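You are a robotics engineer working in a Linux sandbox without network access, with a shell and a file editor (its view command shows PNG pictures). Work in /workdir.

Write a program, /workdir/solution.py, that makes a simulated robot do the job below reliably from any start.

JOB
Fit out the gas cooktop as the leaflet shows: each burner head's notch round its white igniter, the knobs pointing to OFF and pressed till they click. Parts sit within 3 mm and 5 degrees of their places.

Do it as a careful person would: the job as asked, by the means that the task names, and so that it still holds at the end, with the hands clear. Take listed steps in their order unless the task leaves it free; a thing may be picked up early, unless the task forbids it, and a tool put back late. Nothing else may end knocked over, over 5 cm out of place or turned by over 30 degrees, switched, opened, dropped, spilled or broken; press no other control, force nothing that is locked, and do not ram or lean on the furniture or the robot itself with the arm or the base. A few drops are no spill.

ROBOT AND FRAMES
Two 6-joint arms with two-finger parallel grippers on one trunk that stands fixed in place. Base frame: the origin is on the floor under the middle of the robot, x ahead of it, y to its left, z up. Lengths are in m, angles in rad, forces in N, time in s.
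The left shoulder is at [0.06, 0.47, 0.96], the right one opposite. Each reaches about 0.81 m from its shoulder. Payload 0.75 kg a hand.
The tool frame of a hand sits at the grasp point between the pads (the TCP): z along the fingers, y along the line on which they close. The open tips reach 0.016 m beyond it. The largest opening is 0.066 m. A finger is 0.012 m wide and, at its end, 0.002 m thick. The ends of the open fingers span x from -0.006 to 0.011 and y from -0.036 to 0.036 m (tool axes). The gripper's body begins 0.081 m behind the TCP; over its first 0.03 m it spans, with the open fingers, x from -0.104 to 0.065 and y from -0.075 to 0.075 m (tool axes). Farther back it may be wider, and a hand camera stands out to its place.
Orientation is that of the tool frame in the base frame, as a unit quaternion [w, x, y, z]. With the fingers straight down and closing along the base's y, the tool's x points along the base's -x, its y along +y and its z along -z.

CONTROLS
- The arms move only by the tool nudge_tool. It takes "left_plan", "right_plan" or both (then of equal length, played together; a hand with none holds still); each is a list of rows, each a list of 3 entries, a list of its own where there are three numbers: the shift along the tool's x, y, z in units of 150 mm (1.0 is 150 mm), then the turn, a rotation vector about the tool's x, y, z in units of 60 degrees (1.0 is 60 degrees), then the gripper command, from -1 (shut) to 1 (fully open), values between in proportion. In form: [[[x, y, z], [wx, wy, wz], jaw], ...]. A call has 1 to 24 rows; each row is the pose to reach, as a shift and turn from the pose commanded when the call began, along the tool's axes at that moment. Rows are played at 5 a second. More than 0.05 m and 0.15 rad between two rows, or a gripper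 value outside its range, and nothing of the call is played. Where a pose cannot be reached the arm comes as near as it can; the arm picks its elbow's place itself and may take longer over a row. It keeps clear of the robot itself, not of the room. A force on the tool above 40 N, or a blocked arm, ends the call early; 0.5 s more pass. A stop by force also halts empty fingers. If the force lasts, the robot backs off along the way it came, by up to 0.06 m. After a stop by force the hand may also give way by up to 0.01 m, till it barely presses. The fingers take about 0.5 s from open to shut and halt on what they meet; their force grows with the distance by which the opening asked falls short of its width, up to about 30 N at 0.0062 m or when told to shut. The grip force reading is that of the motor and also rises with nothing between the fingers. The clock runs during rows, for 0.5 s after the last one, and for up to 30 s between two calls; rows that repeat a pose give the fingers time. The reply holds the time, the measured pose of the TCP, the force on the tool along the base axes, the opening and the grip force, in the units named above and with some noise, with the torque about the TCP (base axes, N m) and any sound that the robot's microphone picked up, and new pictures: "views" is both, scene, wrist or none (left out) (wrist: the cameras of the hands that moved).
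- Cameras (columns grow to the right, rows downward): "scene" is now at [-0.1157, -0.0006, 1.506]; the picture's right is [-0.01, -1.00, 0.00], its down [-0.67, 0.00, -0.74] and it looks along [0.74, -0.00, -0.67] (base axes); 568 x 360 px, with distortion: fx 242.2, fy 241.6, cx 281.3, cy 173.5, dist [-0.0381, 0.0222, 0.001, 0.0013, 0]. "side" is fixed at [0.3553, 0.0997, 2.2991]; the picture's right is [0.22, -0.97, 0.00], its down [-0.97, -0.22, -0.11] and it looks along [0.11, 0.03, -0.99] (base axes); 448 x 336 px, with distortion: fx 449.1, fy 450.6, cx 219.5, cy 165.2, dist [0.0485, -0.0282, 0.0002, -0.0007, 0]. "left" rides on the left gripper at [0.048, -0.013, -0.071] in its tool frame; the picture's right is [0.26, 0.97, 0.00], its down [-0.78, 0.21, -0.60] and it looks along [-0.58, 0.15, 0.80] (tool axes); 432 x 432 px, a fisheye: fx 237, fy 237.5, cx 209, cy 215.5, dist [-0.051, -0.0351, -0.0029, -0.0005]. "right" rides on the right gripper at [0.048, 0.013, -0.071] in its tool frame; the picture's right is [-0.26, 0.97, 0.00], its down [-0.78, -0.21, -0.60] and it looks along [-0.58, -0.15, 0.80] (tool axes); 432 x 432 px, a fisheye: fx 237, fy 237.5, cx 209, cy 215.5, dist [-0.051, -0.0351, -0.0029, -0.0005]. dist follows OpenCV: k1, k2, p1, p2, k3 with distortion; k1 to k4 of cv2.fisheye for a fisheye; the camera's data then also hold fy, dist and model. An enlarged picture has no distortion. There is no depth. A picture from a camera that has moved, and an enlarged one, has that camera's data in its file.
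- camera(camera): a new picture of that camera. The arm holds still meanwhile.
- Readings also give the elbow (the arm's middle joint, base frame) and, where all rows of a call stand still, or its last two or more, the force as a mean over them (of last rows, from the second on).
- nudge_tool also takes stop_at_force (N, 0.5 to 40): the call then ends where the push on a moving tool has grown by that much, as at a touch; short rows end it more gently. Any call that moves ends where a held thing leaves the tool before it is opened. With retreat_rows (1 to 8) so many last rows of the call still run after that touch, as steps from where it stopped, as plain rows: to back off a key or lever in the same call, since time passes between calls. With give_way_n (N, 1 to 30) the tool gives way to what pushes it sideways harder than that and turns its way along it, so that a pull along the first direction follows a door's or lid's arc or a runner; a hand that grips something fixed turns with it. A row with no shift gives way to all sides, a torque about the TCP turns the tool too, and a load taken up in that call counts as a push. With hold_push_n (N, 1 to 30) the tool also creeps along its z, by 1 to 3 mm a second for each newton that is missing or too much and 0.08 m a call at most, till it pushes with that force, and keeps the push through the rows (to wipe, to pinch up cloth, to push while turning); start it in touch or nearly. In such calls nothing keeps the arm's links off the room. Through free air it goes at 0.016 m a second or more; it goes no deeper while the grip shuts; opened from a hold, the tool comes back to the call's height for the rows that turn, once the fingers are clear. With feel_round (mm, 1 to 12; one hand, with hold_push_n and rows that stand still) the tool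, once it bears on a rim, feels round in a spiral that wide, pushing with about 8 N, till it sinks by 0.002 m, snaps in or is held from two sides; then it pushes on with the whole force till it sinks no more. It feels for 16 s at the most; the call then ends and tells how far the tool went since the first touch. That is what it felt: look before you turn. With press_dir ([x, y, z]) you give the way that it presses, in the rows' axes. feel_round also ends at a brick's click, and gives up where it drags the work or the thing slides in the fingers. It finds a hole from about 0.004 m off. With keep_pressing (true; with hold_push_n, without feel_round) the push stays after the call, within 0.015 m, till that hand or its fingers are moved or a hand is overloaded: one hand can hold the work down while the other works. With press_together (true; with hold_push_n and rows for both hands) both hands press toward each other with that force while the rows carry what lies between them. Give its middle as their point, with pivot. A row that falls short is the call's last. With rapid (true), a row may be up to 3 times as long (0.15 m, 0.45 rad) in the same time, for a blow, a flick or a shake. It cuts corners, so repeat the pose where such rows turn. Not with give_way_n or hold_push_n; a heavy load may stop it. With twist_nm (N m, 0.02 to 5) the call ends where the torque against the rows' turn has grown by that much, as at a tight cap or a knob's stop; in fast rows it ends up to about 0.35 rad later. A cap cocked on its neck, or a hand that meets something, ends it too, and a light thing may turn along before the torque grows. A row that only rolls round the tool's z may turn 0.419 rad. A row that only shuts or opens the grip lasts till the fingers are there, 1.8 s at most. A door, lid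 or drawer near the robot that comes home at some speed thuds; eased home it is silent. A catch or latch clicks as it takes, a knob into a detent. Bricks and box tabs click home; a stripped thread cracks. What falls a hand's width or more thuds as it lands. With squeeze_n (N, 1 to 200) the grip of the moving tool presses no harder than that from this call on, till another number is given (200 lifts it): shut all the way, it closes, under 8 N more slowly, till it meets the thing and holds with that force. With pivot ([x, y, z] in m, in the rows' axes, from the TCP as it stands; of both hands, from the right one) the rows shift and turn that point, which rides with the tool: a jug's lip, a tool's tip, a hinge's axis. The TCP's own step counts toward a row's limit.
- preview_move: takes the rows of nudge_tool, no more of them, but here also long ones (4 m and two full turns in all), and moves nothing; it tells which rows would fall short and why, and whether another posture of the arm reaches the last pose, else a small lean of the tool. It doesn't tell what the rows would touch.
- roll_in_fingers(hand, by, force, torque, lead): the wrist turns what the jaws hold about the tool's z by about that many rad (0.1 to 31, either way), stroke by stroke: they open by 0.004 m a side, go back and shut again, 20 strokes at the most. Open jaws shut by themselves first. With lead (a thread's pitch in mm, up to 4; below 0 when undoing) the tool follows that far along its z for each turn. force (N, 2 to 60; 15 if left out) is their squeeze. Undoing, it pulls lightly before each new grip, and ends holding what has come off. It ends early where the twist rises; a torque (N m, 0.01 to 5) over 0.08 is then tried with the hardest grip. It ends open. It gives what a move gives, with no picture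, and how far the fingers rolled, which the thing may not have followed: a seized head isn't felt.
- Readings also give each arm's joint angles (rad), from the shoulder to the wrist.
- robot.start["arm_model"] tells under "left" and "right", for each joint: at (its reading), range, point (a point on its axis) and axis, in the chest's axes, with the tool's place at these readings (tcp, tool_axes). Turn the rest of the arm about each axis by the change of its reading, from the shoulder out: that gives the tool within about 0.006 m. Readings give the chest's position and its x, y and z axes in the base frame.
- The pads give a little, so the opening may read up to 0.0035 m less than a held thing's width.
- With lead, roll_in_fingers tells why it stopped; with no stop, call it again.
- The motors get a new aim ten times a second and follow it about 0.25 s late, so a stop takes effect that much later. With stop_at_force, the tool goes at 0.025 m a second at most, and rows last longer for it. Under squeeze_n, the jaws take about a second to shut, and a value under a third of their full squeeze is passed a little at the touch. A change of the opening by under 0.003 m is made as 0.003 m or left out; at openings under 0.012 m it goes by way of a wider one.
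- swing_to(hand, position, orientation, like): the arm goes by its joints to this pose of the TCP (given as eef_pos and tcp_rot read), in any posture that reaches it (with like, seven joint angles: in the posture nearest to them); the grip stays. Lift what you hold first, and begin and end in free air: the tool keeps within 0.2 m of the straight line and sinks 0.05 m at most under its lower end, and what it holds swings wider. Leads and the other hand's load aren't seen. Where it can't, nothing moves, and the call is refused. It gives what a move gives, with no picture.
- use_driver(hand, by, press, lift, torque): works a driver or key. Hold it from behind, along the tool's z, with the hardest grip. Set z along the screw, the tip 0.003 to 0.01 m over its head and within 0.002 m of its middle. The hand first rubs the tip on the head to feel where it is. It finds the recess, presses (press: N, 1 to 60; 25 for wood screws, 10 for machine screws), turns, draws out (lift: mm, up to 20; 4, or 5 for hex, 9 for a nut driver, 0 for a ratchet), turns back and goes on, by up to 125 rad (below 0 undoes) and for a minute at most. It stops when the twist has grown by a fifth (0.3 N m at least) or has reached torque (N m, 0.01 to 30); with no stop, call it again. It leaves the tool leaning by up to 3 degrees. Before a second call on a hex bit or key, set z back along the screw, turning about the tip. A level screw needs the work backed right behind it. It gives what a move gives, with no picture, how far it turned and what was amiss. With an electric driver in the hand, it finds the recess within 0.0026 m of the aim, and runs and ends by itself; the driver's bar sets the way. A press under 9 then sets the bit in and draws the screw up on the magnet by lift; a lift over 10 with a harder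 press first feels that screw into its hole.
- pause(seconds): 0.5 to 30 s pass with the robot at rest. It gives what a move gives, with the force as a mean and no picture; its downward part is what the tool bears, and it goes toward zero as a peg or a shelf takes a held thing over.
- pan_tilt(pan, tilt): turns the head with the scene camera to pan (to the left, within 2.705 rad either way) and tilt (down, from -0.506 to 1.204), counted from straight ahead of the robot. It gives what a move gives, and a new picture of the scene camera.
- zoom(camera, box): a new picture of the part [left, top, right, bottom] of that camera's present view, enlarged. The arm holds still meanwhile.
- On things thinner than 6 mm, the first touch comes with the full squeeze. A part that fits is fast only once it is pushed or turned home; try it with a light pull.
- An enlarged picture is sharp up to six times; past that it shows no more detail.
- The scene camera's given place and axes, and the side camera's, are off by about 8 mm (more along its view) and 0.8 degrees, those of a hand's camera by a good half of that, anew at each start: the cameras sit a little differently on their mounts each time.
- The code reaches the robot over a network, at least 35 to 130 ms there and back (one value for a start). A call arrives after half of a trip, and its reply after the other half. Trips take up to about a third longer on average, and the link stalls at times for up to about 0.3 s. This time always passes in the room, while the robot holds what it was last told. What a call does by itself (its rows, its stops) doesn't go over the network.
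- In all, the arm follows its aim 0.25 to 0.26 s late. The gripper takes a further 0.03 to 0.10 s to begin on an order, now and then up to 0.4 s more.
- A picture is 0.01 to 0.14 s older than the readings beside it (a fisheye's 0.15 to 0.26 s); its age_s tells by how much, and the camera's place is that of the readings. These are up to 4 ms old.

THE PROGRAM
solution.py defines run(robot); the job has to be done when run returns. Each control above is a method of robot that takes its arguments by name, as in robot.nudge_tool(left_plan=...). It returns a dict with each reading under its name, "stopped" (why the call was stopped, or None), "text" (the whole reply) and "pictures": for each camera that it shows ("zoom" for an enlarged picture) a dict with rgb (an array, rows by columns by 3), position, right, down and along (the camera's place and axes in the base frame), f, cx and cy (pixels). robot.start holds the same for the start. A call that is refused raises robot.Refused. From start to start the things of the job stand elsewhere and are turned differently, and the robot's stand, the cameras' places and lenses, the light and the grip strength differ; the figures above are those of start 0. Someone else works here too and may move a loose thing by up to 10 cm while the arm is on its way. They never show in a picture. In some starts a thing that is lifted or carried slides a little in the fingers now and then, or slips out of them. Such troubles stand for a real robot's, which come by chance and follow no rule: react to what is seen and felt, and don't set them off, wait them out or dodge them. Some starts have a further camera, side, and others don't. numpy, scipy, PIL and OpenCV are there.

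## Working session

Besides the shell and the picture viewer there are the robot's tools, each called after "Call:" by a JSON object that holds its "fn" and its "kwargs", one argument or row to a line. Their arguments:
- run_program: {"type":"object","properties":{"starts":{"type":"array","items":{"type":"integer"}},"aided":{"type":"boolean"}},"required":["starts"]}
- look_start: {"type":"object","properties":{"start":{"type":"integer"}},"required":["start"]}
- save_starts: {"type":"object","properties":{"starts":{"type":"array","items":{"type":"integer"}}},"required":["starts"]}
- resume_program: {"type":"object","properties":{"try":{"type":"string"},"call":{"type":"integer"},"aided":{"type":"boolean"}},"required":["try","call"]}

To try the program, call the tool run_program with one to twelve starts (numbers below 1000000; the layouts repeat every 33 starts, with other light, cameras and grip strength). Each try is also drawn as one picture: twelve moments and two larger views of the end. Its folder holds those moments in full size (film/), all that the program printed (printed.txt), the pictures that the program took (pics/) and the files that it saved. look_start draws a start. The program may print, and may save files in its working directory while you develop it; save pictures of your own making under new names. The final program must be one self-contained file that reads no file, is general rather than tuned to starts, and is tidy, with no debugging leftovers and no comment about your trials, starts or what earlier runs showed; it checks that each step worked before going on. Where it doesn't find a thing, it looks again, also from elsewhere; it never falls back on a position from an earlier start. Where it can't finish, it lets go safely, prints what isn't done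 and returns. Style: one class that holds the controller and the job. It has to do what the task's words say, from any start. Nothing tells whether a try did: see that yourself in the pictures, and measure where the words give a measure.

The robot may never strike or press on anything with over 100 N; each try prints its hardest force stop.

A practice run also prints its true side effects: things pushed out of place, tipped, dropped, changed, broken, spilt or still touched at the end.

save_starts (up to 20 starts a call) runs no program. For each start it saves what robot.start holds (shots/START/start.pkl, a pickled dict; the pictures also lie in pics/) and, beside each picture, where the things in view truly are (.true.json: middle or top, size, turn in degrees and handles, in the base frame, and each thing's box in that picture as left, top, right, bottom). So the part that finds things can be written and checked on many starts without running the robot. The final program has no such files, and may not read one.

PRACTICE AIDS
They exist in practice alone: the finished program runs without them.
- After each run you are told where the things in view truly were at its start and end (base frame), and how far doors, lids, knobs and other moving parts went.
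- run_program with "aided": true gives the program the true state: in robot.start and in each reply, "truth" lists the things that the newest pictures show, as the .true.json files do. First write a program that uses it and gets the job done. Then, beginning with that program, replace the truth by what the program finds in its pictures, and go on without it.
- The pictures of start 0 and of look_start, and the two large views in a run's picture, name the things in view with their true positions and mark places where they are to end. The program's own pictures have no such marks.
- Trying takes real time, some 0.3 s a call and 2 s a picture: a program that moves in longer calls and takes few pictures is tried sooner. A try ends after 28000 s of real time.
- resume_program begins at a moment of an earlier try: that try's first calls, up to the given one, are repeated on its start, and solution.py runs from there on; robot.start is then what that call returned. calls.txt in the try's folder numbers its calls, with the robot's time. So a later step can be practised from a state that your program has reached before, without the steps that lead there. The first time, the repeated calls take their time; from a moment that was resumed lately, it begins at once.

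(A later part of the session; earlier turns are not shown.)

```bash
cd /workdir; cat src/d_move.py src/e_see.py
```

```text
class Setback(Exception):
    """A step went otherwise than planned; the job looks again and plans anew."""


class CooktopFitter:
    """Drives both arms by what the cameras show, and works through the leaflet's steps."""

    def __init__(self, robot):
        self.robot = robot
        self.reading = robot.start
        self.command = {hand: self.read_pose(hand) for hand in HANDS}
        self.target = dict(self.command)
        self.heading = {hand: np.zeros(6) for hand in HANDS}
        self.jaw = dict.fromkeys(HANDS, MAX_OPENING)
        self.parked = dict.fromkeys(HANDS, False)
        self.offsets = {hand: np.zeros(6) for hand in HANDS}
        self.mount = {}
        self.scene = self.scene_fix = None
        self.hob = self.hob_home = None
        self.table = self.leaflet = None
        self.parts = [Record(shape=shape, place=flat(x * MM, y * MM, z * MM, yaw * DEG), pose=None, fitted=False)
                      for shape, (x, y, z, yaw) in STEPS]
        self.held = None

    # ------------------------------------------------------------ readings and motion

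    def call(self, control, **arguments):
        reply = getattr(self.robot, control)(**arguments)
        if 'left_eef_pos' in reply:
            self.reading = reply
        return reply

    def read_pose(self, hand):
        T = shift(*self.reading[hand + '_eef_pos'])
        T[:3, :3] = Rotation.from_quat(np.roll(self.reading[hand + '_tcp_rot'], -1)).as_matrix()
        return T

    def opening(self, hand):
        return self.reading[hand + '_opening']

    @staticmethod
    def rejoint(hand, T, offsets):
        """The pose that the tool takes when these angles are added to its joints."""
        q = inverse(hand, T)
        return forward(hand, q + offsets) @ inv(forward(hand, q)) @ T

    def tool(self, hand):
        """Where the tool truly is."""
        return self.rejoint(hand, self.read_pose(hand), self.offsets[hand])

    def load_of(self, hand):
        return self.held.part.shape.weight if self.held and self.held.hand == hand else 0.0

    def order_for(self, hand, before, T):
        """The pose to command so that the tool goes on from one true pose to the next, against sag and friction."""
        start, q = inverse(hand, np.array([before, T]))
        self.heading[hand] = np.clip(self.heading[hand] + (q - start) / (0.06 * DEG), -1, 1)
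        sag, friction = joint_lag(q, self.load_of(hand))
        return forward(hand, np.clip(q + self.heading[hand] * friction - sag - self.offsets[hand], *JOINT_STOPS))

    def play(self, hand, poses, opening=None, **options):
        """Takes the tool through the poses, with rows between them where they lie far apart."""
        if opening is not None:
            self.jaw[hand] = opening
        self.parked[hand] = False
        rows = []
        for pose in poses:
            before, step = self.target[hand], gap(pose, self.target[hand])
            lifting = -np.diff(inverse(hand, np.array([before, pose]))[:, 1])[0] if self.load_of(hand) else 0.0
            count = int(max(norm(step[:3]) / 0.04, norm(step[3:]) / 0.12, lifting / (1.2 * DEG))) + 1
            for share in np.arange(1, count + 1) / count:
                T = nudged(before, step * share)
                rows += self.bridge(rows[-1] if rows else self.command[hand], self.order_for(hand, self.target[hand], T))
                self.target[hand] = T
        jaw = float(np.clip(2 * self.jaw[hand] / MAX_OPENING - 1, -1, 1))
        for first in range(0, len(rows), 24):
            steps = [untwist(inv(self.command[hand]) @ row) for row in rows[first:first + 24]]
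            plan = [[(s[:3] / 0.15).tolist(), (s[3:] / (60 * DEG)).tolist(), jaw] for s in steps]
            reply = self.call('nudge_tool', **{hand + '_plan': plan}, **options)
            self.command[hand] = rows[first + len(steps) - 1]
            if reply['stopped'] or 'reach' in reply['text'] or 'commanded pose is now' in reply['text']:
                self.command[hand], self.target[hand] = self.read_pose(hand), self.tool(hand)
                raise Setback(reply['stopped'] or 'a pose was out of reach')
        return reply

    @staticmethod
    def bridge(before, pose):
        """Rows from one commanded pose to the next, none of them too long."""
        step = gap(pose, before)
        count = int(max(norm(step[:3]) / 0.049, norm(step[3:]) / 0.147)) + 1
        return [nudged(before, step * (i + 1) / count) for i in range(count)]

    def set_jaw(self, hand, opening, **options):
        self.play(hand, [self.target[hand]] * 2, opening, **options)

    def relax(self, hand):
        """Takes back whatever the tool presses with, and leaves it where it is."""
        self.target[hand], self.heading[hand] = self.tool(hand), np.zeros(6)
        self.play(hand, [self.target[hand]] * 2)

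    def glide(self, hand, way, step=0.005, **options):
        """Moves the tool by a shift in the base axes, in short rows."""
        shares = np.linspace(0, 1, int(norm(way) / step) + 2)[1:]
        return self.play(hand, list(shift(*np.outer(way, shares)) @ self.target[hand]), **options)

    def rise(self, hand, height):
        """Straight up by so much, and back toward the shoulder as far as the reach demands."""
        self.glide(hand, gap(within_reach(hand, shift(z=height) @ self.target[hand]), self.target[hand])[:3], 0.012)

    def travel(self, hand, T, opening=None):
        """Takes the empty hand to T by its joints, high enough to pass over everything."""
        ends = inverse(hand, np.array([self.target[hand], T]))
        heights, points = self.height_map(margin=0.012), np.vstack(hand_points(MAX_OPENING))
        count = int(np.abs(ends[1] - ends[0]).max() / 0.12) + 2
        line_of = np.linspace(0, 1, count + 1)[:, None]
        for lift in np.arange(0, 0.4, 0.025):
            raised = ends - [0, lift, 0, 0, 0, 0]
            path = forward(hand, raised[0] + (raised[1] - raised[0]) * line_of)
            if self.clearance(heights, path, points).min() > 0.025:
                break
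        self.play(hand, ([path[0]] if lift else []) + list(path) + [T] * 3, opening)

    def park(self, hand):
        if not self.parked[hand]:
            self.travel(hand, self.parking_pose(hand))
            self.parked[hand] = True

    @staticmethod
    def parking_pose(hand):
        return shift(*SHOULDER[hand]) @ turn('z', 0.5 if hand == 'left' else 0.08) @ shift(0.27, 0, 0.09) @ DOWN

    def swing_home(self, hand):
        """Parks the arm from free air by an absolute move, after which its commanded pose is known for certain."""
        T, mirror = self.parking_pose(hand), -1 if hand == 'left' else 1
        q = inverse(hand, T)
        reply = self.call('swing_to', hand=hand, position=T[:3, 3].tolist(),
                          orientation=np.roll(Rotation.from_matrix(T[:3, :3]).as_quat(), 1).tolist(),
                          like=[mirror * q[0], q[1], 0.0, q[2], mirror * q[3], q[4], mirror * q[5]])
        self.command[hand] = self.read_pose(hand) if reply['stopped'] else T
        self.target[hand] = self.tool(hand)
        self.parked[hand] = not reply['stopped']

    def miss(self, hand, T, points):
        """How far these points of the tool frame are from where they would be at pose T."""
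        return apply(self.tool(hand), points) - apply(T, points)

    def settle(self, hand, T, points, tolerance, headroom=0.01, tries=10):
        """Comes down onto T from so far above. The joints stick, so each gets a run-up from the same side
        every time, which makes the error repeat; it is taken off the next approach."""
        goal = T
        for attempt in range(tries):
            way = shift(z=np.linspace(headroom, 0, int(headroom / 0.005) + 2)) @ goal
            above, q = inverse(hand, way[[0, -1]])
            side = np.where(np.abs(above - q) > 0.2 * DEG, np.sign(above - q), [1, -1, -1, 1, 1, 1])
            self.play(hand, [way[0], self.rejoint(hand, way[0], side * 0.5 * DEG), *way])
            error = self.miss(hand, T, points)
            sideways = norm(error[:, :2], axis=1).max()
            if sideways < tolerance * (1 + 0.12 * attempt) and np.abs(error[:, 2]).max() < 0.0025 + tolerance:
                return True
            change = gap(T, self.tool(hand)) * (0.8 if sideways > 0.003 else 1 / (2 + attempt / 2))
            change[2] = np.clip(change[2], -0.003, 0.008)
            goal = nudged(goal, change)
        return False

    # ------------------------------------------------------------ the model of the table

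    def pose_of(self, part):
        return self.hob @ part.pose if part.fitted else part.pose

    def obstacles(self, without=None):
        return [(COOKTOP.solids, self.hob)] + [
            (part.shape.solids, self.pose_of(part)) for part in self.parts
            if part is not without and part.pose is not None and not (self.held and part is self.held.part)]

    def height_map(self, margin, without=None, leaflet=True, more=()):
        """Top of whatever stands within the margin of each 2 mm cell; x from 0 to 1.1 m, y from -0.7 to 1.1 m."""
        heights = np.full((900, 550), self.hob[2, 3] - PLATE * MM, np.float32)
        heights[:, :90] = 0.84
        outlines = []
        for solids, T in self.obstacles(without) + [(LEAFLET, self.leaflet)] * leaflet + list(more):
            for is_box, x, y, a, b, _, high in solids:
                outline = np.array([(a * i, b * j, 0) for i, j in CORNERS]) if is_box else circle(b / MM, 0)[:, :3]
                loops = [outline] + ([outline * a / b] if a and not is_box else [])
                outlines.append((T[2, 3] + high, [apply(T, loop + [x, y, 0])[:, :2] for loop in loops]))
        for top, loops in sorted(outlines, key=lambda item: item[0]):
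            cv2.fillPoly(heights, [((loop + [0, 0.7]) * 8000).astype(np.int32) for loop in loops], float(top), shift=4)
        size = 2 * int(margin / 0.002) + 1
        return cv2.dilate(heights, cv2.getStructuringElement(cv2.MORPH_ELLIPSE, (size, size)))

    @staticmethod
    def clearance(heights, poses, points):
        """Least height of the points over the map, for each pose."""
        P = apply(poses, points)
        return (P[..., 2] - sample(heights, (P[..., :2] + [0, 0.7]) * 500)).min(-1)

    # ------------------------------------------------------------ the head camera

    def scene_view(self):
        """The whole table as one sharp picture, put together from four enlarged ones."""
        if self.scene is None:
            self.scene = self.call('pan_tilt', pan=0.23, tilt=0.8)['pictures']['scene']
        whole = make_view(self.scene, camera_pose(self.scene))
        corners = project(whole, grid([0.2, 0.92], [-0.52, 0.9], [TABLE]))
        low, high = np.maximum(corners.min(0), 0), np.minimum(corners.max(0), np.array(whole.valid.shape[::-1]) - 1)
        scale = 700 / self.scene['f']
        centre, size = (whole.centre - low) * scale, ((high - low) * scale).astype(int)
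        mosaic = np.zeros((size[1], size[0], 3), np.uint8)
        for corner in grid([0, 0.48], [0, 0.48]):
            box_pixels = np.r_[low + corner * (high - low), low + (corner + 0.52) * (high - low)]
            tile = self.call('zoom', camera='scene', box=box_pixels.round().astype(int).tolist())['pictures']['zoom']
            ratio = 700 / tile['f']
            warp = np.c_[np.eye(2) * ratio, centre - ratio * np.array([tile['cx'], tile['cy']])]
            cv2.warpAffine(np.asarray(tile['rgb'], np.uint8), warp, tuple(size.tolist()), mosaic, cv2.INTER_LINEAR,
                           cv2.BORDER_TRANSPARENT)
        view = make_view(dict(rgb=mosaic, f=700, cx=centre[0], cy=centre[1]), camera_pose(tile))
        view.blue = view.log[..., 2] - (view.log[..., 0] + view.log[..., 1]) / 2
        around = sample(view.blue, project(view, grid(np.linspace(0.36, 0.8, 40), np.linspace(-0.35, 0.7, 80), [TABLE])))
        view.blue -= np.percentile(around, 35)
        return view

    def hob_edges(self, view, T):
        """What shows of the cooktop at pose T, with the parts on it and in the hand in the way."""
        others = [(part.shape.solids, T @ part.pose) for part in self.parts if part.fitted]
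        return visible_edges(view, COOKTOP, T, others + getattr(view, 'in_hand', []))

    def find_hob(self, view):
        """Looks for the cooktop anywhere in the head camera's view."""
        level = TABLE + PLATE * MM
        places = grid(np.arange(0.38, 0.8, 0.008), np.arange(-0.15, 0.45, 0.008), np.arange(0, 180, 3) * DEG)
        rim = np.array([(x * a, y * b, 0) for x, y in ((120, 215), (120, 100), (120, 0), (0, 215)) for a, b in CORNERS])
        inner, outer = rim * MM, (rim + 45 * np.sign(rim) * (np.abs(rim) > 110)) * MM
        steel = np.clip(view.blue / 0.25, 0, 1)
        scores = np.concatenate([
            sample(steel, project(view, apply(T, inner))).mean(1) - sample(steel, project(view, apply(T, outer))).mean(1)
            for T in (flat(c[:, 0], c[:, 1], level, c[:, 2]) for c in np.array_split(places, 40))])
        x, y, yaw = places[np.argmax(scores)]
        near = grid(span(0.036, 0.003), span(0.027, 0.003), span(6, 1) * DEG)
        fits = []
        for side in (0, np.pi):
            poses = flat(x + near[:, 0], y + near[:, 1], level, yaw + side + near[:, 2])
            scores = sweep(view, self.hob_edges(view, poses[len(poses) // 2]), poses, 0.002)
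            fits += [track(view, lambda T: self.hob_edges(view, T), poses[i], poses[i], [0.02] * 3 + [0.03] * 3,
                           (4, 4, 3, 2, 2, 2)) for i in np.argsort(-scores)[:2]]
        best = max(fits, key=lambda fit: fit.count)
        if best.support < 0.4:
            raise Setback('the cooktop is not to be seen')
        return best.pose

    def best_turn(self, view, shape, T):
        """T turned so that the shape's mark lies on the picture's."""
        if shape.mark is None:
            return T
        poses = T @ turn('z', np.arange(0, 360, 3) * DEG)
        mark = np.c_[shape.mark[:, :6], np.zeros(len(shape.mark))]
        return poses[np.argmax(sweep(view, mark, poses, 0.0015, 2.0))]

    def candidates(self, view, shape, level, others):
        """Places at that level where the head camera's view shows something like the shape, with their fits."""
        step = 0.003 if shape is GRATE else 0.002
        yaws = np.arange(0, 90, 3) * DEG if shape is GRATE else [0.0]
        stuff = view.blue < -0.12 if shape.brass else view.blue > 0.14
        peaks = []
        for x, y in grid(np.arange(0.26, 0.9, 0.12), np.arange(-0.44, 0.9, 0.12)):
            places = grid(x + span(0.06, step), y + span(0.06, step), yaws)
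            local = apply(inv(self.hob), np.c_[places[:, :2], np.zeros(len(places))])
            on_hob = (np.abs(local[:, 0]) < 0.135) & (np.abs(local[:, 1]) < 0.23)
            places = places[on_hob == (level > self.hob[2, 3] - 0.01)]
            poses = flat(places[:, 0], places[:, 1], level, places[:, 2])
            poses = poses[sample(stuff, project(view, apply(poses, shape.face))).mean(1) > 0.65]
            if len(poses):
                edges = visible_edges(view, shape, flat(x, y, level, 0), edges=shape.plain)
                scores = sweep(view, edges, poses, 0.002)
                for _ in range(3):
                    peaks.append((scores.max(), poses[np.argmax(scores)]))
                    scores[norm(poses[:, :2, 3] - peaks[-1][1][:2, 3], axis=1) < 0.02] = -1
        fits = []
        for score, T in sorted(peaks, key=lambda peak: -peak[0]):
            if score < 0.2 or len(fits) == 7:
                break
            if any(norm(T[:2, 3] - fit.pose[:2, 3]) < 0.015 for fit in fits):
                continue
            if len(visible_edges(view, shape, T, others)) < 0.5 * len(visible_edges(view, shape, T)):
                continue
            for reaches in ((3, 2), (2, 2)):
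                T = self.best_turn(view, shape, T)
                fit = track(view, lambda T: visible_edges(view, shape, T, others), T, T,
                            [0.005, 0.005, 0.0005, 0.002, 0.002, 0.1], reaches)
                T = fit.pose
            fit.shape, fit.score = shape, fit.support + 0.5 * sweep(view, visible_edges(view, shape, T), T[None], 0.002)[0]
            fits.append(fit)
        return fits

    def survey(self):
        """Finds the cooktop and all loose parts with the head camera, the arms out of the way."""
        view = self.scene_view()
        seen = self.find_hob(view)
        level = TABLE + PLATE * MM if self.hob is None else self.hob[2, 3]
        upright = flat(*seen[:2, 3], level, yaw_of(seen))
        if self.hob is not None:
            upright = self.scene_fix @ seen
            upright = flat(*upright[:2, 3], level, yaw_of(upright))
        self.hob, self.scene_fix = upright, upright @ inv(seen)
        view.pose = self.scene_fix @ view.pose
        if self.leaflet is None:
            self.leaflet = flat(*upright[:3, 3], 0)
        loose = [part for part in self.parts if not part.fitted]
        for part in loose:
            part.pose = None
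        for ground in (level - PLATE * MM, level):
            shapes, others = {part.shape.name: part.shape for part in loose if part.pose is None}, self.obstacles()
            fits = [fit for shape in shapes.values() for fit in self.candidates(view, shape, ground, others)]
            for fit in sorted(fits, key=lambda fit: -fit.score):
                taken = any(part.pose is not None and norm(part.pose[:2, 3] - fit.pose[:2, 3])
                            < 0.9 * min(max(part.shape.radius, fit.shape.radius), 0.03) + 0.01 for part in loose)
                free = [part for part in loose if part.shape is fit.shape and part.pose is None]
                if free and not taken and fit.score > 0.7:
                    free[0].pose = fit.pose
        self.pair_up()

    def pair_up(self):
        """Of two like parts, the one farther left is for the place farther left. The table reaches at least as far
        as the things on it."""
        for a, b in zip(self.parts[::2], self.parts[1::2]):
            if a.shape is b.shape and not (a.fitted or b.fitted or a.pose is None or b.pose is None):
                if (a.pose[1, 3] > b.pose[1, 3]) != (self.hob[0, 0] > 0):
                    a.pose, b.pose = b.pose, a.pose
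        outline = [apply(self.pose_of(part), part.shape.sole) for part in self.parts if part.pose is not None]
        outline = np.vstack(outline + [apply(self.hob, COOKTOP.edges[:, :3])])[:, :2]
        outline = outline if self.table is None else np.vstack([outline, self.table])
        self.table = np.array([outline.min(0), outline.max(0)])

    # ------------------------------------------------------------ the hand cameras

    def hand_view(self, hand, picture=None, reading=None):
        """The hand camera's view, with the fingers blanked out."""
        picture = picture or self.call('camera', camera=hand)['pictures'][hand]
        tool = self.rejoint(hand, self.read_pose(hand) if reading is None else reading, self.offsets[hand])
        view = make_view(picture, tool @ self.mount[hand])
        view.tool, view.in_hand = tool, []
        fingers = np.zeros_like(view.valid)
        for points in finger_points(self.opening(hand)):
            cv2.fillConvexPoly(fingers, cv2.convexHull(project(view, apply(tool, points)).astype(np.int32)), 1)
        view.valid &= 1 - cv2.dilate(fingers, np.ones((7, 7), np.uint8))
        return view

    def find_mount(self, hand, shots):
        """Place of the camera on the gripper, from the outline of the open fingers."""
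        picture, reading = shots[0]
        view = make_view(dict(picture, rgb=np.mean([shot[0]['rgb'] for shot in shots], 0)),
                         inv(reading) @ camera_pose(picture))
        edges, poses = finger_edges(self.opening(hand)), shift(*grid(*[span(0.0165, 0.0015)] * 3).T)
        normals = image_normals(view, edges[:, :3], edges[:, 3:6])[1] * 3 * edges[:, 6:]
        pixels, grey = project(view, apply(poses, edges[:, :3])), view.log.mean(2)
        contrast = np.clip(sample(grey, pixels + normals) - sample(grey, pixels - normals), -0.7, 0.7).mean(1)
        fit = track(view, lambda T: edges, poses[np.argmax(contrast)], np.eye(4), [0.01] * 6)
        self.mount[hand] = inv(fit.pose) @ view.pose if fit.support > 0.6 else view.pose

    def spot_hob(self, view):
        """The cooktop in the view of a hand camera whose direction is not yet known well."""
        angles = grid(span(8.4, 0.6), span(8.4, 0.6), span(9, 1.5)) * DEG
        turns = np.tile(np.eye(4), (len(angles), 1, 1))
        turns[:, :3, :3] = Rotation.from_rotvec(angles).as_matrix()
        poses = view.pose @ turns @ inv(view.pose) @ self.hob
        scores = sweep(view, self.hob_edges(view, self.hob), poses, 0.002)
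        return max((track(view, lambda T: self.hob_edges(view, T), poses[i], poses[i], [0.02] * 3 + [0.1] * 3,
                          (8, 6, 6, 4, 3, 2, 2)) for i in np.argsort(-scores)[:3]), key=lambda fit: fit.count)

    def calibrate(self):
        """The joint readings are off by fixed angles. Finds them from views of the cooktop in several postures."""
        sightings = []
        for hand in HANDS:
            azimuth, distance = azimuth_of(hand, self.hob[:3, 3]), distance_of(hand, self.hob[:3, 3])
            shots = []
            for aside, back, z, lean, yaw, roll in ((-0.1, 0.0, 0.93, -0.1, 0, -1.1), (-0.2, 0.08, 0.91, 0.25, 0.45, 0),
                                                    (0, 0.2, 0.89, 0.5, 0, 0.2), (0.2, 0.1, 0.91, 0.25, -0.45, 0),
                                                    (0.08, 0.02, 0.93, 0, 0, 1.1)):
                backs, leans = grid(np.arange(-0.1, 0.45, 0.01), np.arange(-0.2, 0.7, 0.05)).T
                poses = flat(*SHOULDER[hand][:2], z, azimuth + aside) @ shift(distance - backs) @ aim(yaw, leans, roll)
                cost = np.abs(backs - back) + 0.3 * np.abs(leans - lean) + (joint_room(inverse(hand, poses)) < 0.1)
                self.travel(hand, poses[np.argmin(cost)])
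                shots.append((self.call('camera', camera=hand)['pictures'][hand], self.read_pose(hand)))
            self.park(hand)
            self.find_mount(hand, shots)
            for picture, reading in shots:
                view = self.hand_view(hand, picture, reading)
                fit = self.spot_hob(view)
                if fit.support > 0.7 and fit.count > 50:
                    spread = inv(fit.weight) + np.diag(np.square([0.0007] * 3 + [0.002] * 3))
                    sightings.append((HANDS.index(hand), reading, inv(reading) @ fit.pose, np.linalg.cholesky(spread)))

        def residuals(x):
            hob, offsets = self.hob @ flat(*x[:4]), x[4:].reshape(2, 6)
            misses = [np.linalg.solve(spread, untwist(inv(self.rejoint(HANDS[i], reading, offsets[i]) @ seen) @ hob))
                      for i, reading, seen, spread in sightings]
            return np.r_[np.ravel(misses), x / ([0.02, 0.02, 0.01, 0.05] + [0.02, 0.01, 0.01, 0.08, 0.02, 0.08] * 2)]

        if min(sum(s[0] == i for s in sightings) for i in (0, 1)) < 2:
            raise Setback('a hand camera does not show the cooktop')
        x = least_squares(residuals, np.zeros(16), loss='soft_l1', x_scale=0.01).x
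        self.offsets = dict(zip(HANDS, x[4:].reshape(2, 6)))
        change = self.hob @ flat(*x[:4]) @ inv(self.hob)
        self.hob, self.scene_fix, self.leaflet = change @ self.hob, change @ self.scene_fix, change @ self.leaflet
        self.hob_home = self.hob
        for part in self.parts:
            if part.pose is not None:
                part.pose = change @ part.pose

    def locate_hob(self, view):
        """The cooktop's pose as this view shows it."""
        spread = [0.004, 0.004, 0.002, 0.004, 0.004, 0.015]
        fit = track(view, lambda T: self.hob_edges(view, T), self.hob, self.hob, spread)
        if fit.support < 0.75:
            near = grid(span(0.021, 0.0015), span(0.021, 0.0015), span(4.5, 0.75) * DEG)
            poses = self.hob @ flat(near[:, 0], near[:, 1], 0, near[:, 2])
            T = poses[np.argmax(sweep(view, self.hob_edges(view, self.hob), poses, 0.0015))]
            fit = max(fit, track(view, lambda T: self.hob_edges(view, T), T, T, spread), key=lambda f: f.support)
        if fit.support < 0.55:
            raise Setback('the cooktop is not where it was')
        self.hob = flat(*fit.pose[:2, 3], self.hob[2, 3], yaw_of(fit.pose))
        return fit

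    def locate_part(self, view, part, expected, wide, askew=False):
        """Fit of a part that rests within so far of the expected pose; askew, it may also lie on something."""
        shape = part.shape
        others = [(solids, T) for solids, T in self.obstacles(part) if norm(T[:2, 3] - expected[:2, 3]) < 0.3]
        spread = [0.01, 0.01, 0.003, 0.1, 0.1, 0.1] if askew else [0.01, 0.01, 0.002, 0.004, 0.004, 0.1]

        def fit_from(start):
            T = start
            if shape.mark is not None:
                T = track(view, lambda T: visible_edges(view, shape, T, others, shape.plain), T, T, spread, (5, 3)).pose
                T = self.best_turn(view, shape, T)
            prior = start @ turn('z', yaw_of(inv(start) @ T))
            return track(view, lambda T: visible_edges(view, shape, T, others), T, prior, spread, (5, 4, 3, 2, 2, 2))

        near = grid(span(wide, 0.0015), span(wide, 0.0015), span(6, 1.5) * DEG if shape is GRATE else [0.0])
        poses = expected @ flat(near[:, 0], near[:, 1], 0, near[:, 2])
        starts = [poses[np.argmax(sweep(view, visible_edges(view, shape, expected, others, shape.plain), poses, 0.002))]]
        if askew:
            around = turn('z', np.arange(6) * np.pi / 3)
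            propped = around @ shift(-0.002, 0, 0.003) @ turn('y', -0.003 / shape.radius) @ inv(around)
            starts += [starts[0] @ shift(z=shape.depth), *(expected @ propped)]
        fit = fit_from(expected)
        for other in map(fit_from, starts):
            fit = other if other.support > fit.support + 0.03 else fit
        return fit

    def locate_held(self, view):
        """Fit of the part in the fingers; it may have slid on the pads or swung about the line on which they close."""
        shape, grip = self.held.part.shape, self.held.grip
        expected = view.tool @ grip
        others = [(solids, T) for solids, T in self.obstacles() if norm(T[:2, 3] - expected[:2, 3]) < 0.2]

        def fit_from(T, reaches):
            return track(view, lambda T: visible_edges(view, shape, T, others), T, T,
                         [0.0015, 0.0007, 0.001, 0.01, 0.02, 0.02], reaches, grip[:3, :3])

        slides = grid(span(24, 3) * DEG, span(0.008, 0.002), span(0.008, 0.002))
        pad = view.tool @ shift(0.003, 0, 0.011)
        poses = pad @ shift(slides[:, 1], 0, slides[:, 2]) @ turn('y', slides[:, 0]) @ inv(pad) @ expected
        scores = sweep(view, visible_edges(view, shape, expected), poses, 0.0015) - 0.1 * np.abs(slides[:, 0])
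        fit = fit_from(expected, (4, 3, 3, 2, 2))
        for other in (fit_from(expected, (8, 6, 4, 3, 2, 2)), fit_from(poses[np.argmax(scores)], (6, 4, 3, 2, 2))):
            fit = other if other.support > fit.support + 0.08 else fit
        if fit.support > 0.45:
            self.held.grip = inv(view.tool) @ fit.pose
        view.in_hand = [(shape.solids, view.tool @ self.held.grip)]
        return fit
```

```bash
cd /workdir; cat src/f_plan.py src/g_handle.py
```

```text
    # ------------------------------------------------------------ planning

    def goal_poses(self, part):
        """The poses in which a part is in its place."""
        return self.hob @ part.place @ turn('z', np.arange(0, 6.28, part.shape.period or 15 * DEG))

    def rate(self, hand, shape, poses, maps, wanted=slice(None), seating=False):
        """Cost of each hold on a part at each of the poses; infinite where the arm falls short or would touch."""
        tools = poses[:, None] @ shape.holds[wanted]
        q = inverse(hand, np.array([tools, shift(z=shape.clear + 0.02) @ tools]))
        room = joint_room(q).min(0)
        strain = shoulder_strain(hand, tools, poses[:, None], shape.weight)
        usable = (room > 0) & (strain < MAX_STRAIN) & (tools[..., 1, 3] - HAND * tools[..., 1, 2] > -0.47)
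        fingers, body = hand_points(shape.opening)
        fingers = fingers[fingers[:, 2] < (0.01 if seating else 0.02)]
        tight = [self.clearance(heights, tools[usable], points) for heights, points in zip(maps, (fingers, body, fingers))]
        cost = np.full(room.shape, np.inf)
        cost[usable] = (0.25 / (room[usable] + 0.06) + 0.6 * q[0][usable][:, 3] ** 2 + 0.05 * q[0][usable][:, 5] ** 2
                        + np.where((tight[0] > -0.0005) & (tight[1] > 0.008), 0, np.inf)
                        + 1.5 * (tight[2] < -0.0005) + 1.0 * (tight[1] < 0.02) + 40 * np.maximum(strain[usable] - 0.9, 0))
        full = np.full((len(poses), len(shape.holds)), np.inf)
        full[:, wanted] = cost + shape.effort[wanted] / 2
        return full

    def maps_without(self, part, more=()):
        return [self.height_map(margin, part, more=more) for margin in (0.003, 0.01, 0.009)]

    def free_spots(self, part, heights, hands):
        """Poses in which a part can be put down, in groups that differ only in their turn; those that the hands
        reach best come first."""
        shape, plate = part.shape, self.hob[2, 3]
        spots = grid(np.arange(0.26, 0.85, 0.01), np.arange(-0.4, 0.8, 0.01))
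        spots = spots[np.argsort(np.max([np.abs(distance_of(hand, spots) - 0.42) for hand in hands], 0))]
        feet, groups = circle(0.7 * shape.radius / MM, 0, count=12)[:, :3], []
        for spot in np.vstack([part.pose[:2, 3], spots]):
            if len(groups) == 30:
                break
            if any(norm(spot - group[0, :2, 3]) < 0.018 for group in groups):
                continue
            ends = apply(shift(*spot), feet)
            raised = shape is RING and (np.abs(apply(inv(self.hob), ends)[:, :2]) < [0.135, 0.23]).all()
            pose = flat(*spot, plate if raised else plate - PLATE * MM, yaw_of(part.pose))
            on_table = ((ends[:, :2] > self.table[0]) & (ends[:, :2] < self.table[1])).all()
            if on_table and self.clearance(heights, pose, shape.sole) > -0.001:
                groups.append(pose @ turn('z', np.arange(0, 360, 15) * DEG))
        return groups

    @staticmethod
    def cheapest(action, part, hand, shape, poses, costs):
        where, hold = np.unravel_index(np.argmin(costs), costs.shape)
        return Record(action=action, cost=costs[where, hold], part=part, hand=hand, hold=shape.holds[hold],
                      target=poses[where])

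    def plan(self, part, keep_free=()):
        """The cheapest next move toward a part's place: right there, or to where it can be taken anew. With solids
        whose room is to be kept free, it is only set aside."""
        shape, goals, maps = part.shape, self.goal_poses(part), self.maps_without(part)
        take = {hand: self.rate(hand, shape, part.pose[None], maps)[0] for hand in HANDS}
        give = {hand: 1.5 * self.rate(hand, shape, goals, maps, seating=True) for hand in HANDS}
        if self.held:
            points = np.vstack(hand_points(shape.opening))
            apart = apply(part.pose @ shape.holds, points)[..., 1].min(1) - apply(self.tool('right'), points)[:, 1].max()
            return self.cheapest(self.seat, part, 'left', shape, goals,
                                 take['left'] + give['left'] + np.where(apart > 0.008, 0, np.inf))
        moves = [self.cheapest(self.seat, part, hand, shape, goals, take[hand] + give[hand]) for hand in HANDS]
        if shape is GRATE:
            moves += self.grate_detours(part, take, give, maps)
        elif keep_free:
            onward = give['left'].min(0) if np.isfinite(give['left']).any() else shape.effort
            moves = moves[:1] + self.stopovers(part, take, {'left': onward}, self.maps_without(part, keep_free))
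            moves[0].cost = np.inf
        elif min(move.cost for move in moves) > min(give[hand].min() for hand in HANDS) + 6:
            moves += self.stopovers(part, take, {hand: give[hand].min(0) for hand in HANDS}, maps)
        return min(moves, key=lambda move: move.cost)

    def stopovers(self, part, take, onward, maps):
        """Moves to free spots, given the cost of each hold where the part lies and at its place."""
        shape, moves = part.shape, []
        hands = {min(costs, key=lambda hand: costs[hand].min()) for costs in (take, onward)}
        for poses in self.free_spots(part, maps[2], hands):
            wanted = {hand: np.isfinite(np.minimum(take[hand], onward.get(hand, np.inf))) for hand in HANDS}
            there = {hand: self.rate(hand, shape, poses, maps, wanted[hand]) for hand in HANDS}
            rest = np.min([(there[hand] + onward[hand]).min(1) for hand in onward], 0)[:, None]
            moves += [self.cheapest(self.put_down, part, hand, shape, poses, 0.6 * (take[hand] + there[hand]) + rest + 3)
                      for hand in HANDS]
        return moves

    def grate_detours(self, part, take, give, maps):
        """The right hand may pass a grate to the left one, and either may first slide it to where it can be lifted."""
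        meetings = flat(0.38, 0, self.hob[2, 3] + 0.04, np.arange(4) * np.pi / 2)
        facing = (meetings[:, None] @ GRATE.holds)[..., 1, 2] > 0.69
        offer = self.rate('right', GRATE, meetings, maps) + np.where(facing, 30, np.inf)
        moves = [self.cheapest(self.pass_over, part, 'right', GRATE, meetings, take['right'] + offer)]
        if part.pose[2, 3] < self.hob[2, 3] - 0.03:
            for hand, onward in zip(HANDS, (give['left'].min(0), offer.min(0))):
                length, angle = grid(np.arange(0, 0.16, 0.015), span(40, 10) * DEG).T
                way = np.outer(toward_shoulder(hand, part.pose[:3, 3]), length)
                poses, halfway = (shift(*way * share) @ part.pose @ turn('z', angle * share) for share in (1, 0.5))
                touching = np.minimum(*(self.clearance(maps[0], T, GRATE.sole) for T in (poses, halfway))) < -0.001
                rest = (self.rate(hand, GRATE, poses, maps) + onward).min(1) + 10 * length + 4 * angle ** 2 + 20 * touching
                costs = self.rate(hand, FRAME_HANDLE, poses, maps) + self.rate(hand, FRAME_HANDLE, part.pose[None], maps)
                moves.append(self.cheapest(self.slide, part, hand, FRAME_HANDLE, poses, costs / 2 + rest[:, None] + 60))
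        return moves

    def next_part(self):
        """The leaflet's first part that is not yet fitted; of a pair, the one whose place is nearer."""
        for pair in zip(self.parts[::2], self.parts[1::2]):
            left_over = [part for part in pair if not part.fitted]
            if left_over:
                return min(left_over, key=lambda part: distance_of('left', (self.hob @ part.place)[:3, 3]))
        return None

    # ------------------------------------------------------------ handling

    def refresh(self, hand, part, wide):
        """Finds a loose part with the hand's camera and notes its pose; tells how far that has changed."""
        before, askew = part.pose, bool(self.held) or tilt_of(part.pose) > 1.5 * DEG
        fit = self.locate_part(self.hand_view(hand), part, before, wide, askew)
        if fit.support < 0.5:
            raise Setback(f'the {part.shape.name} is not where it was')
        part.pose = fit.pose if askew else flat(*fit.pose[:3, 3], yaw_of(fit.pose))
        if not part.shape.period:
            part.pose = part.pose @ turn('z', yaw_of(inv(part.pose) @ before))
        return gap(part.pose, before)

    def grasp(self, move):
        """Shuts the fingers on the part; gives up before touching it if it lies otherwise than was planned for."""
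        hand, part, shape = move.hand, move.part, move.part.shape
        tips = finger_tips(shape.opening)
        depth = shape.height - apply(move.hold, tips)[:, 2].min() + 0.008
        if not self.held:
            self.park(HANDS[hand == 'left'])
        self.travel(hand, within_reach(hand, shift(z=depth + 0.03) @ part.pose @ move.hold), shape.opening)
        change = self.refresh(hand, part, 0.012)
        if norm(change[:3]) > 0.009 or norm(change[3:]) > 8 * DEG:
            return False
        self.settle(hand, shift(z=depth) @ part.pose @ move.hold, tips, 0.002)
        self.refresh(hand, part, 0.0045)
        self.settle(hand, part.pose @ move.hold, tips, 0.0012, depth)
        self.shut_on(hand, shape.name, shape.width, shape.squeeze)
        return True

    def shut_on(self, hand, name, width, squeeze):
        self.set_jaw(hand, 0.0, squeeze_n=squeeze)
        if not -0.005 < self.opening(hand) - width < 0.004:
            raise Setback(f'the fingers missed the {name}')

    def release(self, hand, opening):
        self.set_jaw(hand, opening, squeeze_n=200)
        self.rise(hand, 0.035)
        self.set_jaw(hand, opening)

    def lift(self, move):
        """Takes up the grasped part, from where it lies or from the other hand."""
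        hand, part, giver = move.hand, move.part, self.held
        grip = inv(self.tool(hand)) @ part.pose
        grip[1, 3] = inv(move.hold)[1, 3]
        if giver:
            self.set_jaw(giver.hand, part.shape.opening)
        else:
            part.origin = part.pose
        self.held = Record(part=part, hand=hand, grip=grip)
        if giver:
            self.set_jaw(hand, 0.0)
            self.release(giver.hand, part.shape.opening)
            self.park(giver.hand)
        else:
            self.rise(hand, 0.02 + (part.shape.clear if part.pose[2, 3] > self.hob[2, 3] - 0.01 else 0))
        self.look_at_load()

    def load_pose(self):
        return self.tool(self.held.hand) @ self.held.grip

    def look_at_load(self, with_hob=False):
        view = self.hand_view(self.held.hand)
        if self.locate_held(view).support < 0.3:
            raise Setback(f'the {self.held.part.shape.name} does not show in the fingers')
        if with_hob:
            self.locate_hob(view)

    def carry(self, target):
        """Takes the held part, level and no higher than needed, round the shoulder to the target pose."""
        hand, shape = self.held.hand, self.held.part.shape
        start, end = self.tool(hand), target @ inv(self.held.grip)
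        heights, with_leaflet = self.height_map(0.012, leaflet=False), self.height_map(0.012)
        points = np.vstack([apply(self.held.grip, shape.sole), *hand_points(shape.width)])
        share, steps = np.linspace(0, 1, 25), np.abs(np.arange(25)[:, None] - np.arange(25))
        polar = np.array([(azimuth_of(hand, T[:3, 3]), distance_of(hand, T[:3, 3])) for T in (start, end)])
        azimuth, distance = (polar[0] + (polar[1] - polar[0]) * share[:, None]).T
        turned = wrap(yaw_of(target) - yaw_of(self.load_pose()))
        options = []
        for angle, bow in grid([turned, turned - np.sign(turned) * 2 * np.pi], [0, 0.03, 0.07, -0.04]):
            path = turn('z', angle * (share - 1)) @ end
            out = distance - bow * np.sin(np.pi * share)
            path[:, :2, 3] = SHOULDER[hand][:2] + out[:, None] * np.c_[np.cos(azimuth), np.sin(azimuth)]
            needed = np.r_[start[2, 3], end[2, 3] + 0.012 - self.clearance(heights, path[1:-1], points), end[2, 3]]
            path[:, 2, 3] = (needed - 0.008 * np.maximum(steps - 2, 0)).max(1)
            path = within_reach(hand, path)
            q, strain = inverse(hand, path), shoulder_strain(hand, path, path @ self.held.grip, shape.weight).max()
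            options.append(((np.abs(np.diff(q, axis=0)).max(1) ** 2).sum() + 5 * max(0, 0.05 - joint_room(q[1:-1]).min())
                            + 0.05 * (self.clearance(with_leaflet, path, points) < 0).sum() + 20 * max(0, strain - MAX_STRAIN),
                            path))
        path = min(options, key=lambda option: option[0])[1]
        length = max(norm(np.diff(path[:, :3, 3], axis=0), axis=1).sum() / 0.025, abs(turned) / 0.12)
        path = path[np.unique(np.linspace(0, 24, int(length) + 2).round().astype(int))]
        self.play(hand, [path[0], *path, path[-1], path[-1]])

    def hover(self, target, height, tolerance):
        """Settles the held part so far above a pose."""
        shape, grip = self.held.part.shape, self.held.grip
        self.settle(self.held.hand, shift(z=height) @ target @ inv(grip), apply(grip, shape.pegs), tolerance)

    def lower(self, target, beyond):
        """Takes the held part straight down, so far past the height of the target pose."""
        return self.glide(self.held.hand, np.array([0, 0, target[2, 3] - self.load_pose()[2, 3] - beyond]), 0.004)

    def let_go(self):
        hand, part = self.held.hand, self.held.part
        self.relax(hand)
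        self.held, part.pose = None, self.load_pose()
        self.release(hand, part.shape.opening)

    def lay_down(self, target):
        part = self.held.part
        self.carry(shift(z=0.025) @ target)
        self.look_at_load()
        self.hover(target, 0.012, 0.002)
        self.lower(target, 0.001)
        self.let_go()
        part.pose = target

    def put_down(self, move):
        self.lift(move)
        self.lay_down(move.target)

    def pass_over(self, move):
        """Holds a grate out to the left hand, which takes it by the opposite prong."""
        self.lift(move)
        self.carry(move.target)
        self.set_jaw(move.hand, 0.0)
        self.look_at_load()
        move.part.pose = self.load_pose()

    def slide(self, move):
        """Slides a grate along the table."""
        hand, part = move.hand, move.part
        way, hold = gap(move.target, part.pose), inv(part.pose) @ self.target[hand]
        self.play(hand, [nudged(part.pose, way * share) @ hold for share in np.linspace(0, 1, 18)])
        self.relax(hand)
        there = self.tool(hand) @ inv(hold)
        part.pose = flat(*there[:2, 3], part.pose[2, 3], yaw_of(there))
        self.release(hand, part.shape.opening)
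        self.refresh(hand, part, 0.012)

    def press_home(self, hand):
        """Presses down in short steps until the knob clicks."""
        return any(self.glide(hand, np.array([0, 0, -0.003])).get('heard') == 'snap' for _ in range(7))

    def height_over(self, goal):
        return self.load_pose()[2, 3] - (self.hob @ goal)[2, 3]

    def insert(self, goal, aside):
        """Lowers the held part into its pose on the cooktop; tells whether it went in."""
        hand, shape = self.held.hand, self.held.part.shape
        self.hover(self.hob @ goal, shape.clear + 0.01, 0.002)
        self.look_at_load(True)
        outward = self.target[hand][:3, 2] * [1, 1, 0]
        outward = outward / norm(outward) if shape is RING else -toward_shoulder(hand, self.target[hand][:3, 3])
        self.hover(shift(*outward * (aside - 0.003 * (shape is RING))) @ self.hob @ goal, shape.depth + 0.004, 0.0007)
        reply = self.lower(self.hob @ goal, 0.001)
        if shape is RING:
            self.glide(hand, 0.005 * outward, 0.002)
        if shape is KNOB:
            return self.height_over(goal) < 0.008 and (reply.get('heard') == 'snap' or self.press_home(hand))
        if 0.0015 < self.height_over(goal) < 0.0065:
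            self.glide(hand, np.array([0, 0, -0.003]))
        return self.height_over(goal) < max(0.6 * shape.depth, 0.0025)

    def seat(self, move):
        self.lift(move)
        hand, part, shape = move.hand, move.part, move.part.shape
        goal = inv(self.hob) @ move.target
        self.carry(shift(z=shape.clear + 0.015) @ move.target)
        for attempt, aside in enumerate((0, -0.0015, 0.001, 0)):
            if attempt:
                self.relax(hand)
                self.rise(hand, shape.clear + 0.012)
                self.set_jaw(hand, 0.0)
            self.look_at_load(True)
            home = self.insert(goal, aside)
            if home:
                break
        self.let_go()
        if self.inspect(hand, part, goal) and (home or shape is not KNOB):
            part.fitted, part.pose = True, goal

    def inspect(self, hand, part, goal):
        """Whether the hand's camera shows the part in its pose on the cooktop; notes where it is."""
        view = self.hand_view(hand)
        view.in_hand = [(part.shape.solids, self.hob @ goal)]
        hob = self.locate_hob(view).pose
        fit = self.locate_part(view, part, hob @ goal, 0.009, True)
        if fit.support < 0.4:
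            raise Setback(f'the {part.shape.name} does not show in its place')
        part.pose = self.hob @ inv(hob) @ fit.pose
        self.error = error = untwist(inv(hob @ goal) @ fit.pose)
        lifted = error[2] + part.shape.radius * norm(error[3:5])
        return norm(error[:2]) < 0.0028 and lifted < 0.003 and abs(error[5]) < 3.5 * DEG

    def carry_out(self, move):
        if np.isinf(move.cost):
            raise Setback(f'the {move.part.shape.name} is out of reach')
        if self.grasp(move):
            move.action(move)
```

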